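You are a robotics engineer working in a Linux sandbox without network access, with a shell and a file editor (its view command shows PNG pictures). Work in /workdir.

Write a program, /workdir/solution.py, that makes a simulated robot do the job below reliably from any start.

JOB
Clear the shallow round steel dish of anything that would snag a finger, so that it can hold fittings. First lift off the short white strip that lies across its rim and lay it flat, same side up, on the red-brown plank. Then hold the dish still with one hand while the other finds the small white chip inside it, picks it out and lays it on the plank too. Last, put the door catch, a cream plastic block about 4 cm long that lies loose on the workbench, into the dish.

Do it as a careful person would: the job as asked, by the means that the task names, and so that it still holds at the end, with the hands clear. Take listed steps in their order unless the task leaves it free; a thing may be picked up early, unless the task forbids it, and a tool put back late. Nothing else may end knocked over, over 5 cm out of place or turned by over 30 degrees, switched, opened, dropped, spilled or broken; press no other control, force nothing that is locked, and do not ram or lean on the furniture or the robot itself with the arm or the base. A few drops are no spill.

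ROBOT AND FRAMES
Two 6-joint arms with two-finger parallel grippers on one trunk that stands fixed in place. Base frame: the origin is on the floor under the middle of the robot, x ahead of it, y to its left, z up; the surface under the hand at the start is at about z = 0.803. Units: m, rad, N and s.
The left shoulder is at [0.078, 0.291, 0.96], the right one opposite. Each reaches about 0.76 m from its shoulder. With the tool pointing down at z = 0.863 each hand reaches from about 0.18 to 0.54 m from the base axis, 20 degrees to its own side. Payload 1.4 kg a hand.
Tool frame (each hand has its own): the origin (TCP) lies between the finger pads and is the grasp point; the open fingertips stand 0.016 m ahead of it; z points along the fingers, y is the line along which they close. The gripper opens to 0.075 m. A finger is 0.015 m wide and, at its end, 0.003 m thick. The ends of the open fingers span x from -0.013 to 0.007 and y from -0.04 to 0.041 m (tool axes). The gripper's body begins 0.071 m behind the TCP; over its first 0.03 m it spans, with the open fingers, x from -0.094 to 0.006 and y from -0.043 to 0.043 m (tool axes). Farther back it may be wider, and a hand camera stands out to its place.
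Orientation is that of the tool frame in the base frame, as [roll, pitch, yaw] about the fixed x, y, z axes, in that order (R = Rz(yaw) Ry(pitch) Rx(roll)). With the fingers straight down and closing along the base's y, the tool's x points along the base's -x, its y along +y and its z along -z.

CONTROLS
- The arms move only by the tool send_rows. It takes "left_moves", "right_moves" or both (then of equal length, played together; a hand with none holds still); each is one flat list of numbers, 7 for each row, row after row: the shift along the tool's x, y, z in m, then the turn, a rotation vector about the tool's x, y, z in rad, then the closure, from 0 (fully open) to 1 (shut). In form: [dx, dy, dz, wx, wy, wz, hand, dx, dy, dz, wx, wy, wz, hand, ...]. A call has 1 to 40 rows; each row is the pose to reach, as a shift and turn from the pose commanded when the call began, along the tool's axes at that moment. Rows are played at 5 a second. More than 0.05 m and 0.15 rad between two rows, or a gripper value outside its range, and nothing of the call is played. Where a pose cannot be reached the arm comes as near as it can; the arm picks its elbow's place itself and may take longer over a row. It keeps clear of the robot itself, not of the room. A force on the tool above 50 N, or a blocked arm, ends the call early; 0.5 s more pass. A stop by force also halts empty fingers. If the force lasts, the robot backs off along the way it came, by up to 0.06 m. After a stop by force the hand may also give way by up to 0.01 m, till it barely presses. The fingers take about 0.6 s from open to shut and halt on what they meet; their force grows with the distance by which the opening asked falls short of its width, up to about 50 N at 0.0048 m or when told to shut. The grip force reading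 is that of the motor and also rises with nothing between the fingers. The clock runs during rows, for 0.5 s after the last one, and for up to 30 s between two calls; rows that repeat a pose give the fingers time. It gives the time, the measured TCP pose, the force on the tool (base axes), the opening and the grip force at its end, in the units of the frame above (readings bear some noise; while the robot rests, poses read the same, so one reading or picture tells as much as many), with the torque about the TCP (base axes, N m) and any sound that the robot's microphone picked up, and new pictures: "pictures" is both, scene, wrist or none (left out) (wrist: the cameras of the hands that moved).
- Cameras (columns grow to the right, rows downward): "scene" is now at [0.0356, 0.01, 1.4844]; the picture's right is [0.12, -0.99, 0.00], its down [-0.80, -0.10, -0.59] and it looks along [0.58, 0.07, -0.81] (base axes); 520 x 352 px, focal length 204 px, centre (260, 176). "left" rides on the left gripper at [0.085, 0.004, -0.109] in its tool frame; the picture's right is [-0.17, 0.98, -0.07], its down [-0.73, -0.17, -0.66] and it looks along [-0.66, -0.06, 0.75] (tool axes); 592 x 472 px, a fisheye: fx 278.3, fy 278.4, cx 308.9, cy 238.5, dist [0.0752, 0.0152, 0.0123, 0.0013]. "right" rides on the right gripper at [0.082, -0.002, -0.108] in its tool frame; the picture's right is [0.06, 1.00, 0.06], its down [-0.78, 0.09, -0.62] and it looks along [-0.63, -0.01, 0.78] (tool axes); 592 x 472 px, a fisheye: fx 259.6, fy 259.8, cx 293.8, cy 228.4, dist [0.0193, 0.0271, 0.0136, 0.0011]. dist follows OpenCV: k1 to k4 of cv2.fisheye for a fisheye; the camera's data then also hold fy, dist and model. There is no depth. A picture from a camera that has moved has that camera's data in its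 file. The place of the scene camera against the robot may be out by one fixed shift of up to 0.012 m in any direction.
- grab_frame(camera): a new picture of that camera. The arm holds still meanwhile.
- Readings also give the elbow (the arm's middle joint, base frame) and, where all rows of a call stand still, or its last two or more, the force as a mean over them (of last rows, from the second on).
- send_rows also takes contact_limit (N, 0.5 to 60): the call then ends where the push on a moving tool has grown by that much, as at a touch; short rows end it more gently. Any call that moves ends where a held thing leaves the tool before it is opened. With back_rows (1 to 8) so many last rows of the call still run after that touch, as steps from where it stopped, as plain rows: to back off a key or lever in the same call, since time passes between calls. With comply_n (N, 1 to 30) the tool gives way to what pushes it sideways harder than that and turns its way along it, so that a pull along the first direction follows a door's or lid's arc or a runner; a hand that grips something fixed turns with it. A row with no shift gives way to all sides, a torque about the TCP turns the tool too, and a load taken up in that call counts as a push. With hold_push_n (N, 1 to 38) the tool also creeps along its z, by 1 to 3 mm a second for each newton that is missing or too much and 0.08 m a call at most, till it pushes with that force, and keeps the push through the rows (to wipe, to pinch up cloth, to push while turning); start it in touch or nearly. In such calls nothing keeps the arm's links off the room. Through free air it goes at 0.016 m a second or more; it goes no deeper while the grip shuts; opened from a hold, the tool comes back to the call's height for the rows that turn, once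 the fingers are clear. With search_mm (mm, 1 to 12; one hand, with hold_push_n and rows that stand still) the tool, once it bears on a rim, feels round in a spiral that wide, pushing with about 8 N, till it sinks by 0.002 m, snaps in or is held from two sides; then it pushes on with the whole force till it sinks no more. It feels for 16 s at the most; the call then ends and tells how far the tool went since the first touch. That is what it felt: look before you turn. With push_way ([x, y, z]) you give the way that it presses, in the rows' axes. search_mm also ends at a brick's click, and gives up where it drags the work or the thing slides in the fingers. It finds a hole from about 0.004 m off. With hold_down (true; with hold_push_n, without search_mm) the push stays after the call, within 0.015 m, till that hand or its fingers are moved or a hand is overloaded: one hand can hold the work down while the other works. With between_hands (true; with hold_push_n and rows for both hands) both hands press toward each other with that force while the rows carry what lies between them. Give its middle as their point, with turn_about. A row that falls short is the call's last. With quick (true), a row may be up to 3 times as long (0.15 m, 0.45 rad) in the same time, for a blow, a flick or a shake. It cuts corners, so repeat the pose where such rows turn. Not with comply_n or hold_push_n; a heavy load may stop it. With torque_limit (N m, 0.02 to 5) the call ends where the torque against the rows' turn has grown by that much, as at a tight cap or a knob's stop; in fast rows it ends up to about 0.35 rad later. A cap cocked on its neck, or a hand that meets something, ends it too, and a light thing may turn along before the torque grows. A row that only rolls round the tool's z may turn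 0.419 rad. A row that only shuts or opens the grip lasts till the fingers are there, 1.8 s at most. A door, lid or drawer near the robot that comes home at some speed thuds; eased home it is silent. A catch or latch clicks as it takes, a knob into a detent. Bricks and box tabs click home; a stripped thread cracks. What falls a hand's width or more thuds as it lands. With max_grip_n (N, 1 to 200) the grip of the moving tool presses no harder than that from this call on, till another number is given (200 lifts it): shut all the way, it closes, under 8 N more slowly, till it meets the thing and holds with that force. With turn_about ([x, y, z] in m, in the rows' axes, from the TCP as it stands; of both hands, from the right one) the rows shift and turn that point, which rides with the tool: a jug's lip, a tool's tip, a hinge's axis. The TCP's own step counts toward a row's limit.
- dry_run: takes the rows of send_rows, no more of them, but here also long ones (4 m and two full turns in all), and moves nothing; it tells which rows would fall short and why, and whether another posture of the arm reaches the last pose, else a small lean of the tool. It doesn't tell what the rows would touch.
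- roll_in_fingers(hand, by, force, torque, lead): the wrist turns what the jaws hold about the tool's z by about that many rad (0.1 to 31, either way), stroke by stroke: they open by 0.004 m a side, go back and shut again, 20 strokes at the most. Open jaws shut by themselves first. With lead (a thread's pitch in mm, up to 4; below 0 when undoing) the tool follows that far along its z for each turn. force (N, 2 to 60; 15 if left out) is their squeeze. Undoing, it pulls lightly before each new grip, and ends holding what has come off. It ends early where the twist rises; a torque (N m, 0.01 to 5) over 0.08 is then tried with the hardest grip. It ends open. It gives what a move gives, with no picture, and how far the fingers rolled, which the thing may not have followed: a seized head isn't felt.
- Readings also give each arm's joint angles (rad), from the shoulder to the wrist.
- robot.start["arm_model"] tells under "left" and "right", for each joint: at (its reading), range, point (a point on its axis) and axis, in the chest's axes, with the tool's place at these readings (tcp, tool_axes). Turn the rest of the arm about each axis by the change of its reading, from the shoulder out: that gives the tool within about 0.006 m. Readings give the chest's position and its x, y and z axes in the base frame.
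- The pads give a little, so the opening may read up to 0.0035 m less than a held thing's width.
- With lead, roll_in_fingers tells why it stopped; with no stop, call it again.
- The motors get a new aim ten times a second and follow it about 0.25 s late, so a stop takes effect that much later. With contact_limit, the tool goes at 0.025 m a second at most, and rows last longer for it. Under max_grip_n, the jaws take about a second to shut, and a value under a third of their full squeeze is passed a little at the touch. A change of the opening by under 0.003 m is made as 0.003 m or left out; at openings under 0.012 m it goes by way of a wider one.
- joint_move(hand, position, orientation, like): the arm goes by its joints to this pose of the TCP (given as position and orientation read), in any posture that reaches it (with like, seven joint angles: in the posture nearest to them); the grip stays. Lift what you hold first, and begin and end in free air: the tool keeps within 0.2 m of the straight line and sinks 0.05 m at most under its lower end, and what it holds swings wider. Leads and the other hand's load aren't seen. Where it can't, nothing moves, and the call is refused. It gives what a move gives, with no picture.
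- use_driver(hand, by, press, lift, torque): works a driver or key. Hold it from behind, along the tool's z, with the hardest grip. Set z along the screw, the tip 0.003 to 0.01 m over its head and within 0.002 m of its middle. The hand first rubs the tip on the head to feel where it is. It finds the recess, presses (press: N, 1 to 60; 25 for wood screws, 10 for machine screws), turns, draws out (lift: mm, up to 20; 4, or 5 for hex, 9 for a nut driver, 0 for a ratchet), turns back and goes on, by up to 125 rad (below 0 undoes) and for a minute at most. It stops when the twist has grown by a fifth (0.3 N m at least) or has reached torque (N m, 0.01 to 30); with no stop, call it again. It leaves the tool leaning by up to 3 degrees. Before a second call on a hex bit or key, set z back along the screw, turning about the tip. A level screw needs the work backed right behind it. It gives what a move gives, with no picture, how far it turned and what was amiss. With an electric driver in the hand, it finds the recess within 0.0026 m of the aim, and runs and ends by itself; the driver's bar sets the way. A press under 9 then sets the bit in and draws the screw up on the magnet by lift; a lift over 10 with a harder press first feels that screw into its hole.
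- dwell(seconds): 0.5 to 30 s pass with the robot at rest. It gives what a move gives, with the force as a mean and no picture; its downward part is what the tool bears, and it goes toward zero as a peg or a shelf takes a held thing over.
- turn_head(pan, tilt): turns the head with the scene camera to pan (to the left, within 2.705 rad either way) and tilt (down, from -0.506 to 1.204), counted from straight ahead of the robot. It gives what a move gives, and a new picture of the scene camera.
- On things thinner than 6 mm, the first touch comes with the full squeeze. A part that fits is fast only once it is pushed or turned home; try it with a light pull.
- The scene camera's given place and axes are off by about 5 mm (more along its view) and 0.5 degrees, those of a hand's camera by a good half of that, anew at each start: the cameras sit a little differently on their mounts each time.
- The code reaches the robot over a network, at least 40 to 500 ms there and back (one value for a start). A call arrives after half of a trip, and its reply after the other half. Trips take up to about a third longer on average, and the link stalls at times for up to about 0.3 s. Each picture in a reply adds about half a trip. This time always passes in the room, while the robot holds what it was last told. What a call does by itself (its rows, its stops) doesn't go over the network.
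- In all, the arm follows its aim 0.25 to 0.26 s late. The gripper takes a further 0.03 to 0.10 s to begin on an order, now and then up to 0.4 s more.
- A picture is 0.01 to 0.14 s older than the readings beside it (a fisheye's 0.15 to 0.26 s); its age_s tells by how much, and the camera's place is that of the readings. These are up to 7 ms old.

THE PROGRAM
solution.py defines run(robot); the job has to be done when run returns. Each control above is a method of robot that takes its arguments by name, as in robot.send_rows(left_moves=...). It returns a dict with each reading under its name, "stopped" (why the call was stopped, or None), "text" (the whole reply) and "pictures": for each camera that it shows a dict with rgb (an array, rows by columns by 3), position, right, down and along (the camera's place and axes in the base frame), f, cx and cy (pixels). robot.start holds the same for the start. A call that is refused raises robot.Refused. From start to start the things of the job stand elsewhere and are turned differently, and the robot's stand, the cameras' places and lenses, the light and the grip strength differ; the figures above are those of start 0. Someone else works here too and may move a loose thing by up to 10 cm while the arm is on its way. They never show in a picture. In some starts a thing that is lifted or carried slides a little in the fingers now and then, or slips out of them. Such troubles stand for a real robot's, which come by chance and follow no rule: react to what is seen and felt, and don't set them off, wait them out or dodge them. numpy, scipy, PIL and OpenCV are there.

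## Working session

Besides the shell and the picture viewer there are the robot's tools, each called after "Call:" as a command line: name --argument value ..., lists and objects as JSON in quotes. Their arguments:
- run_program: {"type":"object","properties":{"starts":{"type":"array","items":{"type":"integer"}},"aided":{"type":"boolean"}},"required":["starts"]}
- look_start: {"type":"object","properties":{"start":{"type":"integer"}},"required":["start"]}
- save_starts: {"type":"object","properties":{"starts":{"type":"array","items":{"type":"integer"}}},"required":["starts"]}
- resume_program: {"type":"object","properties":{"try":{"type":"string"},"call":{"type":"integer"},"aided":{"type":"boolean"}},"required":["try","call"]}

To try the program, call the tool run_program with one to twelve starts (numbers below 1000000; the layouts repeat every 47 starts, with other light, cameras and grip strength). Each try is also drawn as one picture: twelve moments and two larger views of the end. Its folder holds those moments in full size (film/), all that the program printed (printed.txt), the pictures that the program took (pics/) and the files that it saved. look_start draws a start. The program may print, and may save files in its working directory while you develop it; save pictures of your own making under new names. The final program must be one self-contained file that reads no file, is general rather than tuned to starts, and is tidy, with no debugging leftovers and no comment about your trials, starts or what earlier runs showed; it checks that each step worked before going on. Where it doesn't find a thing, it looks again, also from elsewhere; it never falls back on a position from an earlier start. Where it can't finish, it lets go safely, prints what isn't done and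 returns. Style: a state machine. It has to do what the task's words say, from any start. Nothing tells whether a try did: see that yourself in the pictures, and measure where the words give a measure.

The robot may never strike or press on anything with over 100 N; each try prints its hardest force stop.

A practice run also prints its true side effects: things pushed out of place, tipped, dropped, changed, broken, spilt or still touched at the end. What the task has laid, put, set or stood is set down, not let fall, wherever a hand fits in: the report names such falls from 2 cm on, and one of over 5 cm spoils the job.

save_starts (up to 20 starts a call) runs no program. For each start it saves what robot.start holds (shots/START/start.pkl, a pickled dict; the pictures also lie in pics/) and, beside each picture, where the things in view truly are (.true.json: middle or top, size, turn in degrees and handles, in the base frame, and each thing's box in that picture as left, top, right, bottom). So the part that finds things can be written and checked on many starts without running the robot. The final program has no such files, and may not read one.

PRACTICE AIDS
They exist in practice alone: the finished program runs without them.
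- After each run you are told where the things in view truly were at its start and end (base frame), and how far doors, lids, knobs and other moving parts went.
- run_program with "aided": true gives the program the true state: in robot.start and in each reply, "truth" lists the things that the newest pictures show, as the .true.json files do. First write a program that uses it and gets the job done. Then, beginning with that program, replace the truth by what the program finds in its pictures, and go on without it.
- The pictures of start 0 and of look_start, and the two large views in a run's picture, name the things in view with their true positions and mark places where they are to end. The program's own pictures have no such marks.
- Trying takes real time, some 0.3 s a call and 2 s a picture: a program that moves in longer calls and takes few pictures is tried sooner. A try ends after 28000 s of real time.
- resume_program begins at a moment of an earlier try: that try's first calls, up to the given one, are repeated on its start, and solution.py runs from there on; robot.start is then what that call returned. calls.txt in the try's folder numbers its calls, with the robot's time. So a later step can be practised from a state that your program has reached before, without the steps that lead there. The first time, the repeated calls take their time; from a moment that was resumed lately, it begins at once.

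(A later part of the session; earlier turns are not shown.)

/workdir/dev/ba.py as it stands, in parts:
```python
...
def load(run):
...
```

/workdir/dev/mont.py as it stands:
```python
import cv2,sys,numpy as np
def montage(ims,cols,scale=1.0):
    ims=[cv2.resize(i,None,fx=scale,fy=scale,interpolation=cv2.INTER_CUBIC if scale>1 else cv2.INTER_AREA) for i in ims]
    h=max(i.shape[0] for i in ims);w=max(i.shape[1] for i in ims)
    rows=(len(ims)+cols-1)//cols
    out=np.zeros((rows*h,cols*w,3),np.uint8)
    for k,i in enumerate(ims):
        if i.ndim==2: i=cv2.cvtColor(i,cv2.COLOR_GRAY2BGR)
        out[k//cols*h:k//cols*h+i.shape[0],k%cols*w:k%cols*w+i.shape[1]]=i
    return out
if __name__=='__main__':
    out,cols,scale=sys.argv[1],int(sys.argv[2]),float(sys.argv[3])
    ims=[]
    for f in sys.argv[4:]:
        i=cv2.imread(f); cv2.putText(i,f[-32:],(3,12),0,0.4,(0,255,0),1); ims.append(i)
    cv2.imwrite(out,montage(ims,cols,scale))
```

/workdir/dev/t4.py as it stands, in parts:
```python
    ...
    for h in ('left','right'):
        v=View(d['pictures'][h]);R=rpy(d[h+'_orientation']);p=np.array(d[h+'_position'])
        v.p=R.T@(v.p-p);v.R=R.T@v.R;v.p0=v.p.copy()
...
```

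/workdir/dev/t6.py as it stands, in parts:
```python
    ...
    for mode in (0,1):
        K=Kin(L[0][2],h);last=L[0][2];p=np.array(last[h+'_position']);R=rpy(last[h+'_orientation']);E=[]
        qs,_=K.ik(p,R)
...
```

```bash
cd /workdir && mkdir -p parts && cat > parts/10_geometry.py <<'E'
"""Clear the steel dish (strip, then chip, onto the plank) and put the door catch into it.

The arms' readings are some degrees off, so the program first calibrates them against the
stains of the bench top and goes on doing so with every picture.  Things are found by fitting
their outlines to the pictures, and grasps are chosen among the poses that the arm reaches with
the hand clear of all else.  A state machine (Job) runs the steps and checks each of them.
"""
import itertools

import cv2
import numpy as np
from scipy import sparse
from scipy.spatial.transform import Rotation

HANDS = ("left", "right")
SIDE = {"left": 1.0, "right": -1.0}
UP = np.array([0.0, 0.0, 1.0])
DEG = np.pi / 180
FULL_OPENING = 0.075
TIP = np.array([0.0, 0.0, 0.016])


# ---------------------------------------------------------------- geometry

def turn(vector):
    return cv2.Rodrigues(np.asarray(vector, float))[0]


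def turn_vector(matrix):
    return Rotation.from_matrix(matrix).as_rotvec()


def nearest_rotation(matrix):
    u, _, vt = np.linalg.svd(np.asarray(matrix, float))
    return u @ vt


def unit(vectors):
    return vectors / (np.linalg.norm(vectors, axis=-1, keepdims=True) + 1e-12)


def heading(yaw):
    return np.array([np.cos(yaw), np.sin(yaw), 0.0])


def wrap(angle, period=2 * np.pi):
    return (angle + period / 2) % period - period / 2


def at_height(xy, z):
    xy = np.asarray(xy, float)[..., :2]
    return np.concatenate([xy, np.full(xy.shape[:-1] + (1,), z)], -1)


def flat_distance(a, b):
    return float(np.hypot(a[0] - b[0], a[1] - b[1]))


def tool_axes(yaw, tilt=0.0, lean=0.0):
    """Fingers down, their tips swung ahead by tilt and to the left by lean, all turned by yaw."""
    return turn([0, 0, yaw]) @ turn([lean, 0, 0]) @ turn([0, -tilt, 0]) @ np.diag([-1.0, 1, -1])


class Kinematics:
    """One arm as a chain of six joints."""

    USED = [0, 1, 3, 4, 5, 6]
    LINK_MASS = np.array([0.0, 1.2, 0.85, 0.46, 0.35, 0.7])

    def __init__(self, start, hand):
        model = start["arm_model"][hand]
        chest, axes = np.array(start["chest position"]), np.array(start["chest axes"])
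        self.zero = np.array(model["at"])[self.USED]
        self.low, self.high = np.array(model["range"])[self.USED].T
        self.points = np.array(model["point"])[self.USED] @ axes + chest
        self.axes = unit(np.array(model["axis"])[self.USED] @ axes)
        self.tcp = np.array(model["tcp"]) @ axes + chest
        self.tool = nearest_rotation((np.array(model["tool_axes"]) @ axes).T)

    def chain(self, q):
        """Tool position and axes, and a point on and the direction of each joint's axis."""
        rot, shift = np.eye(3), np.zeros(3)
        points, axes = np.empty((6, 3)), np.empty((6, 3))
        for i in range(6):
            points[i], axes[i] = rot @ self.points[i] + shift, rot @ self.axes[i]
            rot = rot @ turn(self.axes[i] * (q[i] - self.zero[i]))
            shift = points[i] - rot @ self.points[i]
        return rot @ self.tcp + shift, rot @ self.tool, points, axes

    def pose(self, q):
        return self.chain(q)[:2]

    def gravity_torque(self, q):
        tcp, tool, points, axes = self.chain(q)
        middles = np.vstack([(points[:-1] + points[1:]) / 2, tcp + tool @ [-0.04, 0, -0.09]])
        lever = middles[None] - points[:, None]
        moment = lever[..., 0] * axes[:, 1:2] - lever[..., 1] * axes[:, 0:1]
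        return 9.81 * np.triu(moment) @ self.LINK_MASS

    def bearing_to(self, point):
        return np.arctan2(point[1] - self.points[0, 1], point[0] - self.points[0, 0])

    def solve(self, position, tool, seed=None, low=None, high=None, damping=1e-5, steps=30):
        """Joint angles that come nearest to a pose, and what is missing (m)."""
        if seed is None:
            seed = [self.bearing_to(position) * self.axes[0, 2], 0.7, 1.2, 1.0, 1.57, 0.0]
        low, high = self.low if low is None else low, self.high if high is None else high
        q, before = np.clip(seed, low, high), np.inf
        for step in range(steps + 1):
            tcp, axes_now, points, axes = self.chain(q)
            error = np.append(position - tcp, 0.2 * cv2.Rodrigues(tool @ axes_now.T)[0])
            missing = np.linalg.norm(error)
            if missing < 5e-5 or step == steps or abs(before - missing) < 0.002 * missing:
                break
            before = missing
            jacobian = np.vstack([np.cross(axes, tcp - points).T, 0.2 * axes.T])
            change = np.linalg.solve(jacobian.T @ jacobian + damping * np.eye(6), jacobian.T @ error)
            q = np.clip(q + change * min(1.0, 0.4 / np.abs(change).max()), low, high)
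        return q, missing

    def read(self, reply, hand):
        """The motors' angles; the pose reading is finer than theirs, so it polishes them."""
        tool = Rotation.from_euler("xyz", reply[hand + "_orientation"]).as_matrix()
        seed = np.array(reply[hand + "_joint angles"])[self.USED]
        return self.solve(np.array(reply[hand + "_position"]), tool, seed,
                          seed - 0.01, seed + 0.01, damping=0.003, steps=2)[0]


# Sections of a finger in the tool frame: z, back x, front x, thickness.
FINGER = np.array([(0.016, -0.005, 0.002, 0.003), (0.010, -0.012, 0.004, 0.004),
                   (0.000, -0.019, 0.006, 0.0055), (-0.010, -0.025, 0.006, 0.0075),
                   (-0.020, -0.033, 0.006, 0.0105), (-0.040, -0.055, 0.006, 0.019),
                   (-0.055, -0.092, 0.006, 0.024), (-0.075, -0.094, 0.006, 0.024)])


def hand_parts(opening):
    """Corner points (tool frame) of the convex parts of a hand: fingers, body, wrist."""
    fingers = [[(x, side * (opening / 2 + y), z) for z, back, front, thick in FINGER
                for x in (back, front) for y in (0, thick)] for side in (-1, 1)]
    body = list(itertools.product((-0.094, 0.006), (-0.045, 0.045), (-0.068, -0.1)))
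    wrist = list(itertools.product((-0.08, -0.01), (-0.035, 0.035), (-0.09, -0.27)))
    return [np.array(part) for part in fingers + [body, wrist]]


class View:
    """A picture with its lens and the camera's pose, which the calibration keeps up to date."""

    def __init__(self, name, picture):
        self.name = name
        self.rgb = np.ascontiguousarray(picture["rgb"])
        self.given_position = np.array(picture["position"], float)
        self.given_axes = nearest_rotation(
            np.transpose([picture["right"], picture["down"], picture["along"]]))
        self.position, self.axes = self.given_position, self.given_axes
        self.focal = np.array([picture["f"], picture.get("fy", picture["f"])])
        self.centre = np.array([picture["cx"], picture["cy"]])
        self.fisheye = np.array(picture["dist"]) if picture.get("model") == "fisheye" else None
        self.logs = np.log(cv2.GaussianBlur(self.rgb.astype(np.float32), (0, 0), 0.6) + 10)
        self.free = self.field()
        self.joints = self.torque = self.opening = self.tool_pose = None

    def field(self):
        """1 where the picture shows something: all but its border and a fisheye's black corners."""
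        dark = (cv2.blur(self.rgb.max(2), (3, 3)) < 8).astype(np.uint8)
        labels = cv2.connectedComponents(dark)[1]
        corners = np.isin(labels, labels[[0, 0, -1, -1], [0, -1, 0, -1]]) & (dark > 0)
        return cv2.erode((~corners).astype(np.uint8), np.ones((7, 7), np.uint8), borderValue=0)

    def hide(self, corners, margin):
        """Mark the picture of a convex body as showing nothing of the bench."""
        corners = ((corners[:, None] + corners[None]) / 2).reshape(-1, 3)
        corners = corners[unit(corners - self.position) @ self.axes[:, 2] > 0.05]
        if len(corners) > 2:
            hull = cv2.convexHull(np.round(self.project(corners)).astype(np.int32))
            cv2.fillConvexPoly(self.free, hull, 0)
            cv2.polylines(self.free, [hull], True, 0, 2 * margin)

    def bend(self, angle):
        return angle * np.polyval(np.append(self.fisheye[::-1], 1.0), angle * angle)

    def project(self, points):
        local = (np.asarray(points) - self.position) @ self.axes
        if self.fisheye is None:
            return local[..., :2] / np.maximum(local[..., 2:], 1e-3) * self.focal + self.centre
        off_axis = np.hypot(local[..., 0], local[..., 1]) + 1e-12
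        gain = self.bend(np.arctan2(off_axis, local[..., 2])) / off_axis
        return local[..., :2] * gain[..., None] * self.focal + self.centre

    def bearing(self, pixels):
        """Unit rays in the camera's own axes."""
        flat = (np.asarray(pixels, float) - self.centre) / self.focal
        radius = np.linalg.norm(flat, axis=-1, keepdims=True) + 1e-12
        if self.fisheye is None:
            angle = np.arctan(radius)
        else:
            table = np.linspace(0, 1.7, 600)
            angle = np.interp(radius, self.bend(table), table)
        return np.concatenate([flat * np.sin(angle) / radius, np.cos(angle)], -1)

    def sees(self, points):
        return sample(self.free, self.project(points), cv2.INTER_NEAREST) > 0

    def pixel_size(self, point):
        return np.linalg.norm(point - self.position) / self.focal[0]


def sample(image, pixels, method=cv2.INTER_LINEAR):
    """The image's values at pixels given in an array of any shape."""
    shape = pixels.shape[:-1]
    flat = np.clip(pixels, -9, 9000).astype(np.float32).reshape(-1, 2)
    padded = np.resize(flat, (len(flat) // 256 + 1, 256, 2))
    values = cv2.remap(image, padded, None, method, borderMode=cv2.BORDER_REPLICATE)
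    return values.reshape((-1,) + image.shape[2:])[:len(flat)].reshape(shape + image.shape[2:])


def blur(image, sigma):
    return cv2.GaussianBlur(image, (0, 0), sigma)


class Grid:
    """A level raster on which pictures are drawn as from straight above: rows along x, columns along y."""

    def __init__(self, low, high, step):
        self.low, self.step = np.array(low[:2], float), step
        self.xy = np.stack(np.meshgrid(np.arange(low[0], high[0], step),
                                       np.arange(low[1], high[1], step), indexing="ij"), -1)

    def draw(self, view, z):
        """The logarithms of red, green and blue, and where they are valid."""
        pixels = view.project(at_height(self.xy, z))
        return sample(view.logs, pixels), sample(view.free, pixels, cv2.INTER_NEAREST) > 0

    def place(self, cells):
        return self.low + np.asarray(cells) * self.step

    def cell(self, xy):
        return (np.asarray(xy)[..., :2] - self.low) / self.step


E
cat > parts/20_calibration.py <<'E'
# ------------------------------------------------------------- calibration

# The outline of a finger's end as its own camera sees it: x, y beyond the opening, z.
FINGER_OUTLINE = np.array([(-0.027, 0, -0.010), (-0.021, 0, 0.0), (-0.015, 0, 0.010),
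                           (-0.005, 0, 0.017), (0.004, 0.0005, 0.017), (0.006, 0.0033, 0.015),
                           (0.006, 0.0042, 0.010), (0.006, 0.0058, 0.0), (0.006, 0.0078, -0.010)])


def find_fingertip(views, side):
    """A point of one finger (tool frame) and the ray on which the hand's camera shows it."""
    view = views[-1]
    outline = (FINGER_OUTLINE + [0, view.opening / 2, 0]) * [1, side, 1]
    position, tool = view.tool_pose
    corners = view.project(outline @ tool.T + position)
    length = np.append(0, np.cumsum(np.linalg.norm(np.diff(corners, axis=0), axis=1)))
    along = np.linspace(0, length[-1], 50)
    line = np.stack([np.interp(along, length, corners[:, k]) for k in (0, 1)], -1)
    outward = unit(np.gradient(line, axis=0))[:, ::-1] * [1, -1]
    outward *= np.sign(np.sum(outward * (line - line.mean(0))))
    reds = [blur(v.rgb[..., 0].astype(np.float32), 0.7) for v in views]
    shift = np.zeros(2)
    for reach, step in ((30, 1.0), (1.5, 0.15)):
        offsets = np.arange(-reach, reach + step / 2, step)
        shifts = shift + np.array(list(itertools.product(offsets, offsets)))
        at, score = line + shifts[:, None], 0
        for red in reds:
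            outside, inside = sample(red, at + 1.2 * outward), sample(red, at - 1.2 * outward)
            if step >= 1:
                score = score + np.clip(np.log((outside + 15) / (inside + 15)), -0.25, 0.25).mean(1)
            else:
                score = score + np.sqrt(np.maximum(outside - inside, 0)).mean(1)
        shift = shifts[np.argmax(score)]
    anchor = outline[2:7].mean(0)
    return anchor, view.bearing(view.project(tool @ anchor + position) + shift)


class Texture:
    """The fine pattern of the bare bench top, as one view shows it."""

    GRID = Grid((0.18, -0.6), (0.82, 0.55), 0.0015)
    HALF_PATCH = 12

    def __init__(self, view, z):
        self.z, self.position, self.axes = z, view.position, view.axes
        logs, valid = self.GRID.draw(view, z)
        height = max(view.position[2] - z, 0.001)
        squared = np.sum((self.GRID.xy - view.position[:2]) ** 2, -1) + height ** 2
        valid &= squared / height / view.focal[0] < 0.007
        if valid.any():
            tint = blur(-np.diff(logs, axis=-1), 2.5)
            valid &= np.all(np.abs(tint - np.median(tint[valid], 0)) < (0.13, 0.25), -1)
        grey = logs[..., :2].mean(-1)
        self.pattern = blur(grey, 1.2) - blur(grey, 6)
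        size = 2 * self.HALF_PATCH + 9
        self.valid = cv2.erode(valid.astype(np.uint8), np.ones((size, size), np.uint8), borderValue=0)
        spots = cv2.goodFeaturesToTrack(np.clip(self.pattern, -0.1, 0.1), 160, 0.003, 14,
                                        mask=self.valid, blockSize=9)
        self.spots = np.zeros((0, 2), int) if spots is None else spots[:, 0, ::-1].astype(int)

    def fits(self, view, z):
        moved = np.linalg.norm(view.position - self.position) + abs(z - self.z)
        return moved + 0.25 * np.linalg.norm(view.axes - self.axes) < 0.003

    def shared_spots(self, other):
        return self.spots[other.valid[tuple(self.spots.T)] > 0]

    def rays(self, cells):
        return unit(at_height(self.GRID.place(cells), self.z) - self.position) @ self.axes

    def match(self, other, reach):
        """Rays, in each camera's axes, to the spots that both textures show; or None."""
        half, wide = self.HALF_PATCH, self.HALF_PATCH + reach
        padded, pairs = np.pad(other.pattern, wide), []
        for row, col in self.shared_spots(other)[:70]:
            fit = cv2.matchTemplate(padded[row:row + 2 * wide + 1, col:col + 2 * wide + 1],
                                    self.pattern[row - half:row + half + 1, col - half:col + half + 1],
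                                    cv2.TM_CCOEFF_NORMED)
            i, j = np.unravel_index(fit.argmax(), fit.shape)
            if fit[i, j] < 0.7 or min(i, j) == 0 or max(i, j) == 2 * reach:
                continue
            top = fit[i - 1:i + 2, j - 1:j + 2]
            slope = np.array([top[2, 1] - top[0, 1], top[1, 2] - top[1, 0]]) / 2
            skew = (top[0, 0] + top[2, 2] - top[0, 2] - top[2, 0]) / 4
            bow = np.array([[top[0, 1] + top[2, 1] - 2 * top[1, 1], skew],
                            [skew, top[1, 0] + top[1, 2] - 2 * top[1, 1]]])
            if np.linalg.eigvalsh(bow)[1] < -0.02:
                offset = np.array([i, j]) - reach - np.linalg.solve(bow, slope)
                pairs.append((row, col, row + offset[0], col + offset[1]))
        if len(pairs) < 7:
            return None
        pairs = np.array(pairs)
        agree = cv2.findHomography(pairs[:, :2].copy(), pairs[:, 2:].copy(), cv2.RANSAC, 1.2)[1]
        pairs = pairs[agree.ravel() > 0]
        return (self.rays(pairs[:, :2]), other.rays(pairs[:, 2:])) if len(pairs) >= 7 else None


class Calibration:
    """Least squares for the bench's height and the errors of the joints and the cameras' mounts."""

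    SCENE = slice(1, 7)
    FIRST = {"left": 7, "right": 22}
    SHARED = 37
    # For each arm: six joint offsets, three joints' flex (rad per N m), the camera's shift and turn.
    FLEXING = [1, 3, 4]
    ARM_MEAN = np.r_[np.array([0, -0.2, 0.2, 1.4, 0, 0, 0.04, 0.55, 0.55]) * DEG, np.zeros(6)]
    ARM_SPREAD = np.r_[np.array([0.9, 0.6, 0.8, 1.8, 1.8, 2.2, 0.03, 0.25, 0.5]) * DEG,
                       [0.004] * 3, [0.3 * DEG] * 3]
    PLAY = np.array([0.08, 0.05, 0.05, 0.15, 0.3, 0.2]) * DEG

    def __init__(self, start):
        self.arms = {hand: Kinematics(start, hand) for hand in HANDS}
        self.mean = np.r_[0.8, np.zeros(6), self.ARM_MEAN, self.ARM_MEAN]
        self.spread = np.r_[0.008, [0.008] * 3, [0.5 * DEG] * 3, self.ARM_SPREAD, self.ARM_SPREAD]
        self.values = self.mean.copy()
        self.mounts = {}
        for hand in HANDS:
            view = View(hand, start["pictures"][hand])
            tool = Rotation.from_euler("xyz", start[hand + "_orientation"]).as_matrix()
            self.mounts[hand] = (tool.T @ (view.position - start[hand + "_position"]), tool.T @ view.axes)
        self.views, self.textures, self.matches, self.fingertips = [], {}, {}, {}

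    @property
    def bench_z(self):
        return self.values[0]

    def of_arm(self, hand):
        return self.values[self.FIRST[hand]:self.FIRST[hand] + 15]

    def joint_error(self, hand, torque):
        """What has to be added to the motors' angles to get the true ones."""
        error = self.of_arm(hand)[:6].copy()
        error[self.FLEXING] += self.of_arm(hand)[6:9] * torque[self.FLEXING]
        return error

    def mount(self, hand):
        """The hand camera's position and axes in the tool frame."""
        position, axes = self.mounts[hand]
        return position + self.of_arm(hand)[9:12], turn(self.of_arm(hand)[12:]) @ axes

    def place(self, view, play=0.0):
        """Set the view's pose.  Returns how it shifts and turns with the shared values and its own."""
        shared = np.zeros((6, self.SHARED))
        if view.name == "scene":
            view.position = view.given_position + self.values[self.SCENE][:3]
            view.axes = turn(self.values[self.SCENE][3:]) @ view.given_axes
            shared[:, self.SCENE] = np.eye(6)
            return shared, np.zeros((6, 6))
        joints = view.joints + self.joint_error(view.name, view.torque) + play
        tcp, tool, points, axes = self.arms[view.name].chain(joints)
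        offset, mounted = self.mount(view.name)
        view.position, view.axes, view.tool_pose = tcp + tool @ offset, tool @ mounted, (tcp, tool)
        by_joint = np.vstack([np.cross(axes, view.position - points).T, axes.T])
        first = self.FIRST[view.name]
        shared[:, first:first + 15] = np.hstack(
            [by_joint, (by_joint * view.torque)[:, self.FLEXING], np.kron(np.eye(2), tool)])
        return shared, by_joint

    def texture(self, index):
        view = self.views[index]
        if index not in self.textures or not self.textures[index].fits(view, self.bench_z):
            self.textures[index] = Texture(view, self.bench_z)
        return self.textures[index]

    def add(self, view):
        """Take a view into the calibration.  Returns the number of spots that tie it to others."""
        self.views.append(view)
        self.values, self.mean = np.r_[self.values, np.zeros(6)], np.r_[self.mean, np.zeros(6)]
        self.spread = np.r_[self.spread, self.PLAY]
        index = len(self.views) - 1
        if self.ties(view.name) < 300:
            self.tie(index, 22)
        return self.tie(index, 6)

    def ties(self, name):
        return sum(len(rays[0]) for pair, rays in self.matches.items() if self.views[pair[0]].name == name)

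    def tie(self, index, reach):
        own = self.texture(index)
        others = sorted((k for k in self.textures if k != index and (k, index) not in self.matches),
                        key=lambda k: (self.views[k].name != "scene", -len(own.shared_spots(self.textures[k]))))
        self.matches = {pair: rays for pair, rays in self.matches.items() if pair[0] != index}
        count = 0
        for other in others[:5]:
            rays = own.match(self.texture(other), reach)
            if rays is not None:
                self.matches[index, other] = rays
                count += len(rays[0])
        self.solve((30, 10, 4, 2, 2) if reach > 10 else (6, 2, 2))
        return count

    def see_fingers(self, hand):
        views = [v for v in self.views if v.name == hand and v.opening > FULL_OPENING - 0.001][-6:]
        for _ in range(2):
            self.fingertips[hand] = [find_fingertip(views, side) for side in (-1, 1)]
            self.solve((20, 4, 2))

    def spot_misfit(self, origin, ray, other_origin, other_ray, z, weight):
        """How far two rays to one spot land apart, as an angle, so that no scale is favoured."""
        def landing(start, way):
            return start[:, :2] + way[:, :2] * (z - start[:, 2:]) / way[:, 2:]
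        gap = landing(origin, ray) - landing(other_origin, other_ray)
        return np.einsum("nij,nj->ni", weight, gap) / (origin[:, 2:] + other_origin[:, 2:] - 2 * z)

    def spot_equations(self):
        """The spots' misfits, and their slopes by each view's shift and turn and by the bench's height."""
        z, origins, rays, indices = self.bench_z, [], [], []
        scatter = np.eye(2) * 0.0002 ** 2
        for end in (0, 1):
            index = np.concatenate([np.full(len(r[0]), pair[end]) for pair, r in self.matches.items()])
            ray = np.vstack([r[end] @ self.views[pair[end]].axes.T for pair, r in self.matches.items()])
            origin = np.array([view.position for view in self.views])[index]
            across, slant = 0.001 * (origin[:, 2] - z) / ray[:, 2], ray[:, :2] / ray[:, 2:]
            scatter = scatter + across[:, None, None] ** 2 * (np.eye(2) + slant[:, None] * slant[:, :, None])
            indices.append(index), rays.append(ray), origins.append(origin)
        heights = origins[0][:, 2] + origins[1][:, 2] - 2 * z
        weight = np.linalg.inv(np.linalg.cholesky(scatter)) * heights[:, None, None]
        state = [origins[0], rays[0], origins[1], rays[1], z]
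        misfit, tiny = self.spot_misfit(*state, weight), 1e-6
        changes = [(4, tiny, np.full(len(misfit), 6 * len(self.views)))]
        for end, (k, axis) in itertools.product((0, 1), enumerate(np.eye(3) * tiny)):
            changes.append((2 * end, axis, 6 * indices[end] + k))
            changes.append((2 * end + 1, np.cross(axis, rays[end]), 6 * indices[end] + 3 + k))
        slopes = [(self.spot_misfit(*state[:k], state[k] + change, *state[k + 1:], weight) - misfit).ravel()
                  for k, change, _ in changes]
        columns = np.concatenate([np.repeat(column, 2) for _, _, column in changes])
        rows = np.tile(np.arange(misfit.size), len(changes))
        return misfit.ravel(), sparse.csr_matrix((np.concatenate(slopes) / tiny, (rows, columns)),
                                                 (misfit.size, 6 * len(self.views) + 1))

    def place_all(self):
        """Set every view's pose.  Returns the slopes of the poses and the bench's height by the values."""
        slopes = np.zeros((6 * len(self.views) + 1, len(self.values)))
        slopes[-1, 0] = 1
        for k, view in enumerate(self.views):
            rows, own = slice(6 * k, 6 * k + 6), slice(self.SHARED + 6 * k, self.SHARED + 6 * k + 6)
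            slopes[rows, :self.SHARED], slopes[rows, own] = self.place(view, self.values[own])
        return slopes

    def solve(self, tolerances):
        for tolerance in tolerances:
            chain = self.place_all()
            normal, pull = np.diag(self.spread ** -2), (self.values - self.mean) / self.spread ** 2
            if self.matches:
                misfit, slopes = self.spot_equations()
                weighted = sparse.diags(0.3 / (1 + (misfit / tolerance) ** 2)) @ slopes
                normal += chain.T @ ((slopes.T @ weighted) @ chain)
                pull += chain.T @ (weighted.T @ misfit)
            for hand, tips in self.fingertips.items():
                position, axes = self.mount(hand)
                part = slice(self.FIRST[hand] + 9, self.FIRST[hand] + 15)
                for point, seen in tips:
                    way, seen = unit(point - position), axes @ seen
                    by_shift = (np.eye(3) - np.outer(way, way)) / np.linalg.norm(point - position)
                    slopes = np.hstack([by_shift, np.cross(np.eye(3), seen).T]) / 0.002
                    normal[part, part] += slopes.T @ slopes
                    pull[part] += slopes.T @ (seen - way) / 0.002
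            self.values = self.values - np.linalg.solve(normal, pull)
        self.place_all()


E
cat > dev/lib.py <<'E'
import os;os.environ['OMP_NUM_THREADS']=os.environ['OPENBLAS_NUM_THREADS']='1'
import glob,pickle,sys,time,json
sys.path.insert(0,'/workdir/dev')
for _f in sorted(glob.glob('/workdir/parts/*.py')): exec(compile(open(_f).read(),_f,'exec'))
from mont import montage
np.set_printoptions(precision=2,suppress=True,linewidth=180)
def mkview(cal,name,pic,r):
    v=View(name,pic)
    if name!='scene':
        K=cal.arms[name];v.joints=K.read(r,name);v.torque=K.gravity_torque(v.joints);v.opening=r[name+'_grip_width']
    cal.place(v)
    for h in HANDS:
        K=cal.arms[h];q=K.read(r,h);p,R=K.pose(q+cal.joint_error(h,K.gravity_torque(q)))
        for part in hand_parts(r[h+'_grip_width']): v.hide(part@R.T+p,8 if h==name else 3)
    return v
def truth_of(s):
    T={}
    for c in ['scene','left','right']:
        for t in json.load(open(f'/workdir/shots/{s}/pics/000_{c}.true.json'))['things']: T[t['name'].split()[-1]]=t
    return T
E
cat > dev/t7.py <<'E'
from lib import *
U=np.array([.828,0,.561]);N=np.array([-.561,0,.828]);Y=np.array([0,1.,0])
E=[];ims=[]
for s in range(34):
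    d=pickle.load(open(f'shots/{s}/start.pkl','rb'));cal=Calibration(d)
    for h in HANDS:
        v=mkview(cal,h,d['pictures'][h],d)
        cal.views.append(v);cal.values,cal.mean,cal.spread=np.r_[cal.values,np.zeros(6)],np.r_[cal.mean,np.zeros(6)],np.r_[cal.spread,cal.PLAY]
        cal.see_fingers(h);a=cal.of_arm(h)
        E.append(np.r_[np.array([U,Y,N])@a[9:12]*1e3,np.array([U,Y,N])@a[12:]/DEG])
        for side in (-1,1):
            o=(FINGER_OUTLINE+[0,v.opening/2,0])*[1,side,1];uv=v.project(o@v.tool_pose[1].T+v.tool_pose[0]);c=uv.mean(0).astype(int)-20
            im=cv2.resize(v.rgb[c[1]:c[1]+40,c[0]:c[0]+40,::-1],None,fx=2,fy=2,interpolation=cv2.INTER_CUBIC)
            for u in uv: im[int(np.clip((u[1]-c[1]+.5)*2,0,79)),int(np.clip((u[0]-c[0]+.5)*2,0,79))]=(0,255,0)
            ims.append(im)
E=np.array(E);print(E.mean(0),E.std(0),np.abs(E).max(0))
cv2.imwrite('view/a.png',montage(ims,20))
E
python3 dev/t7.py
cat > dev/t8.py <<'E'
from lib import *
for run in sys.argv[1:]:
    L=pickle.load(open(run+'/log.pkl','rb'));cal=Calibration(L[0][2]);last=L[0][2];t0=time.time();n=[];sc=0
    z=truth_of(int(run.split('start')[1]))['dish']['foot_top_z'][0]
    for i,(nm,k,r) in enumerate(L):
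        if 'left_position' in r: last=r
        for c,pic in (r.get('pictures') or {}).items():
            if i==0 or (c=='scene' and sc): continue
            sc=1
            v=mkview(cal,c,pic,last);v.i=i;v.F=last.get(c+'_mean force');n.append(cal.add(v))
            if c!='scene' and sum(w.name==c for w in cal.views)==6: cal.see_fingers(c)
    m,_=cal.spot_equations()
    print(run,'t %.0f'%(time.time()-t0),n,'med',np.median(np.abs(m)).round(2))
    print(' z err %.1f'%((cal.bench_z-z)*1e3),'scene',cal.values[1:4]*1e3,cal.values[4:7]/DEG,'play',cal.values[43:].reshape(-1,6).std(0)/DEG)
    for h in HANDS: a=cal.of_arm(h);print('  ',a[:9]/DEG,a[9:12]*1e3,a[12:]/DEG)
    print('  tips',[(v.i,round(float(((v.tool_pose[0]+v.tool_pose[1]@TIP)[2]-cal.bench_z)*1e3),1)) for v in cal.views[1:] if v.tool_pose[0][2]<cal.bench_z+0.025])
    pickle.dump([(v.name,v.i,v.joints,v.torque,p) for v,p in zip(cal.views[1:],cal.values[43:].reshape(-1,6))],open(run+'/play.pkl','wb'))
    cal.textures={};pickle.dump(cal,open(run+'/cal.pkl','wb'))
E
python3 dev/t8.py runs/004_start0 runs/005_start1 > /tmp/o1 & python3 dev/t8.py runs/005_start{4,10,23}; wait; cat /tmp/o1
```

```text
[ 1.53  0.8   3.46 -0.02  0.02  0.26] [1.95 2.24 5.75 0.07 0.03 0.81] [ 7.06  6.63 22.68  0.3   0.11  3.68]
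runs/005_start4 t 10 [0, 41, 78, 161, 163, 144, 149, 136, 143, 184, 191, 224, 252, 250, 258, 183, 67, 44, 0, 206, 220, 210, 239, 0, 111, 121, 190, 220, 240, 235, 250, 240, 245, 269, 202, 180, 105] med 0.38
 z err -1.2 scene [-4.41 -2.86 -3.58] [-0.2   0.58  1.04] play [0.09 0.05 0.03 0.09 0.17 0.11]
   [-0.84 -0.1  -0.02  3.2   0.76  1.66  0.05  0.63  0.6 ] [ 5.39  3.11 -2.1 ] [-0.25  0.15 -0.17]
   [ 1.25 -0.3  -0.21  1.46  1.7  -1.57  0.03  0.5   0.59] [-2.05 -0.7   2.46] [ 0.28 -0.29  0.03]
  tips [(22, 2.4), (26, 7.1), (45, 1.4), (49, 5.3)]
runs/005_start10 t 9 [0, 43, 95, 162, 182, 87, 180, 166, 218, 242, 218, 241, 235, 250, 246, 222, 162, 181, 197, 167, 192, 220, 180, 161, 194, 166, 194, 171, 194, 185, 191, 194, 78, 138, 84] med 0.35
 z err -1.5 scene [-6.29 -7.01  8.08] [ 0.19 -0.25  0.67] play [0.09 0.04 0.03 0.08 0.17 0.11]
   [ 0.   -0.07 -0.08  0.51  2.21  2.43  0.02  0.47  0.58] [1.59 0.26 3.54] [-0.09 -0.08 -0.02]
   [ 0.8  -0.4  -0.09 -1.52  0.34 -0.98  0.05  0.61  0.58] [ 4.93 -0.53 -6.8 ] [ 0.05 -0.09  0.09]
  tips [(22, 2.1), (41, 1.2), (45, 5.3)]
runs/005_start23 t 8 [0, 28, 87, 148, 166, 0, 113, 159, 191, 228, 192, 260, 259, 266, 277, 248, 141, 183, 32, 176, 189, 191, 193, 232, 223, 194, 215, 160, 234, 197, 196, 219, 233, 165, 154, 192, 85] med 0.39
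 z err -1.8 scene [-8.23  4.06  0.89] [-0.09  0.22 -0.11] play [0.07 0.05 0.03 0.09 0.2  0.13]
   [ 0.12 -0.27  0.12  1.16  0.77  2.36  0.05  0.57  0.64] [2.52 1.57 1.35] [-0.27  0.09 -0.2 ]
   [-0.8  -0.05  0.15  1.16 -1.35 -1.1   0.02  0.66  0.53] [3.44 1.35 2.5 ] [-0.34 -0.01  0.1 ]
  tips [(22, 1.1), (26, 5.4), (45, 1.3), (49, 5.0)]
runs/004_start0 t 13 [0, 33, 75, 160, 185, 209, 165, 163, 82, 61, 177, 214, 197, 246, 186, 186, 193, 213, 161, 192, 170, 163, 182, 200, 205, 213, 209, 246, 240, 231, 222, 207, 229, 229, 175, 233, 219, 225, 242, 261, 180, 152, 174, 207, 165, 180, 194, 258, 244, 246] med 0.33
 z err 1.4 scene [ 2.18 -9.16 -5.09] [0.08 0.3  0.3 ] play [0.1  0.06 0.04 0.07 0.29 0.13]
   [-0.64 -0.42  0.15  2.32  0.23  1.58  0.05  0.74  0.74] [ 2.94  2.4  -1.44] [-0.06 -0.08 -0.16]
   [ 0.59 -0.46 -0.33  1.31  0.46  0.01  0.07  0.76  0.6 ] [-0.48  0.27  3.16] [-0.1  -0.52 -0.02]
  tips [(24, 0.9), (26, 1.1), (31, 3.3), (33, 3.3), (58, 0.6), (60, 0.6), (65, 2.7), (67, 4.2)]
runs/005_start1 t 9 [0, 33, 90, 151, 176, 101, 166, 130, 209, 189, 217, 260, 234, 250, 256, 239, 189, 90, 21, 243, 238, 221, 255, 264, 208, 164, 248, 209, 254, 221, 234, 216, 218, 219, 146, 180, 45] med 0.38
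 z err -0.5 scene [-11.71   1.55   3.16] [ 0.18  0.13 -0.11] play [0.12 0.08 0.05 0.08 0.33 0.23]
   [-0.15 -0.17  0.05  1.6   0.89 -3.15  0.05  0.51  0.65] [-3.23  2.39  7.21] [-0.13 -0.05 -0.25]
   [-0.49 -0.18  0.07  1.44 -1.97 -2.56  0.05  0.7   0.46] [5.12 0.36 0.08] [ 0.18 -0.39  0.17]
  tips [(22, 1.7), (26, 5.5), (45, 0.8), (49, 4.9)]
```

View /workdir/view/a.png

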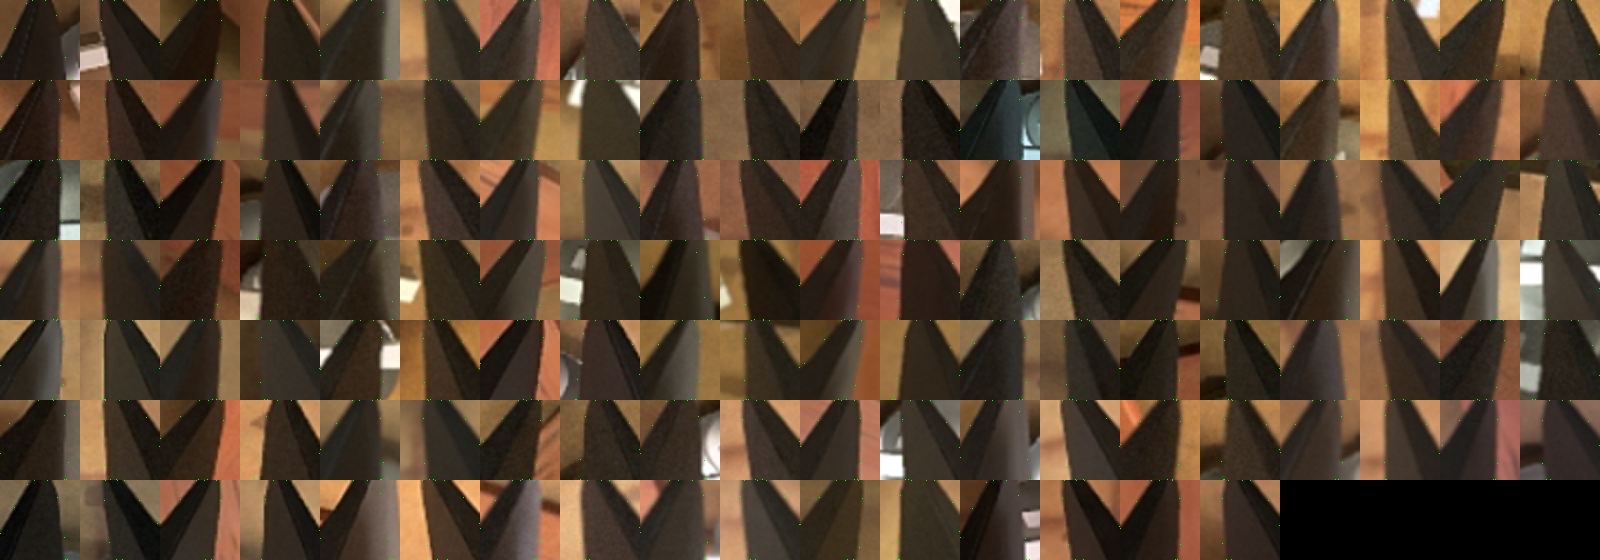

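```bash
cd /workdir
cat > dev/t9.py <<'E'
from lib import *
import __main__
for n in ('Calibration','View','Kinematics'): setattr(__main__,n,globals()[n])
ims=[];rows=[]
for run in ['runs/004_start0']+[f'runs/005_start{s}' for s in (1,4,10,23)]:
    cal=pickle.load(open(run+'/cal.pkl','rb'));T=truth_of(int(run.split('start')[1]))
    for h in HANDS:
        p,A=cal.mount(h)
        print(h,[(p+A@seen*np.linalg.norm(pt-p)-pt)*1e3 for pt,seen in cal.fingertips[h]])
    P=pickle.load(open(run+'/play.pkl','rb'))
    for h in HANDS:
        Q=[p for p in P if p[0]==h]
        for a,b in zip(Q,Q[1:]): rows.append(np.r_[b[2]-a[2],b[4]/DEG])
    d=np.array(T['dish']['centre']);G=Grid(d-0.1,d+0.1,0.0005)
    if run[-1] in '01' and len(ims)<8:
      best=sorted(cal.views[1:],key=lambda v:flat_distance(v.position,d))
      for v in best[:2]:
        print(v.position-d,T['dish']['size'])
        for z in (T['dish']['foot_top_z'][0]+.004,T['dish']['foot_top_z'][1]):
            im=np.uint8(np.clip(np.exp(G.draw(v,z-T['dish']['foot_top_z'][0]+cal.bench_z)[0])-10,0,255))[...,::-1].copy()
            im[::20,::20]=(0,255,0);ims.append(im[::-1,::-1])
rows=np.array(rows)
for j in range(6): print(j,[(rows[m,6+j].mean().round(3),rows[m,6+j].std().round(3)) for m in (rows[:,j]>.02,rows[:,j]<-.02)])
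cv2.imwrite('view/a.png',montage(ims,4,1.2))
E
python3 dev/t9.py | sed 's/np.float64//g'
```

```text
left [array([-0.03, -0.59, -0.24]), array([-0.14,  0.62, -0.27])]
right [array([-0.02, -0.55, -0.19]), array([-0.09,  0.51, -0.25])]
[-0.06 -0.08  0.13] [0.138, 0.134, 0.037]
[-0.12 -0.07  0.13] [0.138, 0.134, 0.037]
left [array([-0.02, -0.58, -0.29]), array([-0.29,  0.59, -0.35])]
right [array([-0.31, -0.37, -0.35]), array([ 0.16,  0.48, -0.05])]
[-0.05 -0.03  0.13] [0.131, 0.128, 0.035]
[-0.04  0.05  0.13] [0.131, 0.128, 0.035]
left [array([-0.09, -0.55, -0.26]), array([-0.24,  0.54, -0.31])]
right [array([ 0.03, -0.31, -0.07]), array([ 0.13,  0.35, -0.05])]
left [array([-0.22, -0.4 , -0.31]), array([-0.01,  0.52, -0.14])]
right [array([-0.2 , -0.51, -0.27]), array([ 0.01,  0.56, -0.2 ])]
left [array([-0.15, -0.46, -0.31]), array([-0.24,  0.5 , -0.28])]
right [array([-0.17, -0.65, -0.34]), array([-0.13,  0.51, -0.26])]
0 [((-0.025), (0.051)), ((0.125), (0.059))]
1 [((-0.014), (0.066)), ((0.036), (0.036))]
2 [((0.012), (0.027)), ((-0.017), (0.047))]
3 [((-0.054), (0.087)), ((0.028), (0.071))]
4 [((0.002), (0.206)), ((0.021), (0.086))]
5 [((0.046), (0.096)), ((0.003), (0.158))]
```

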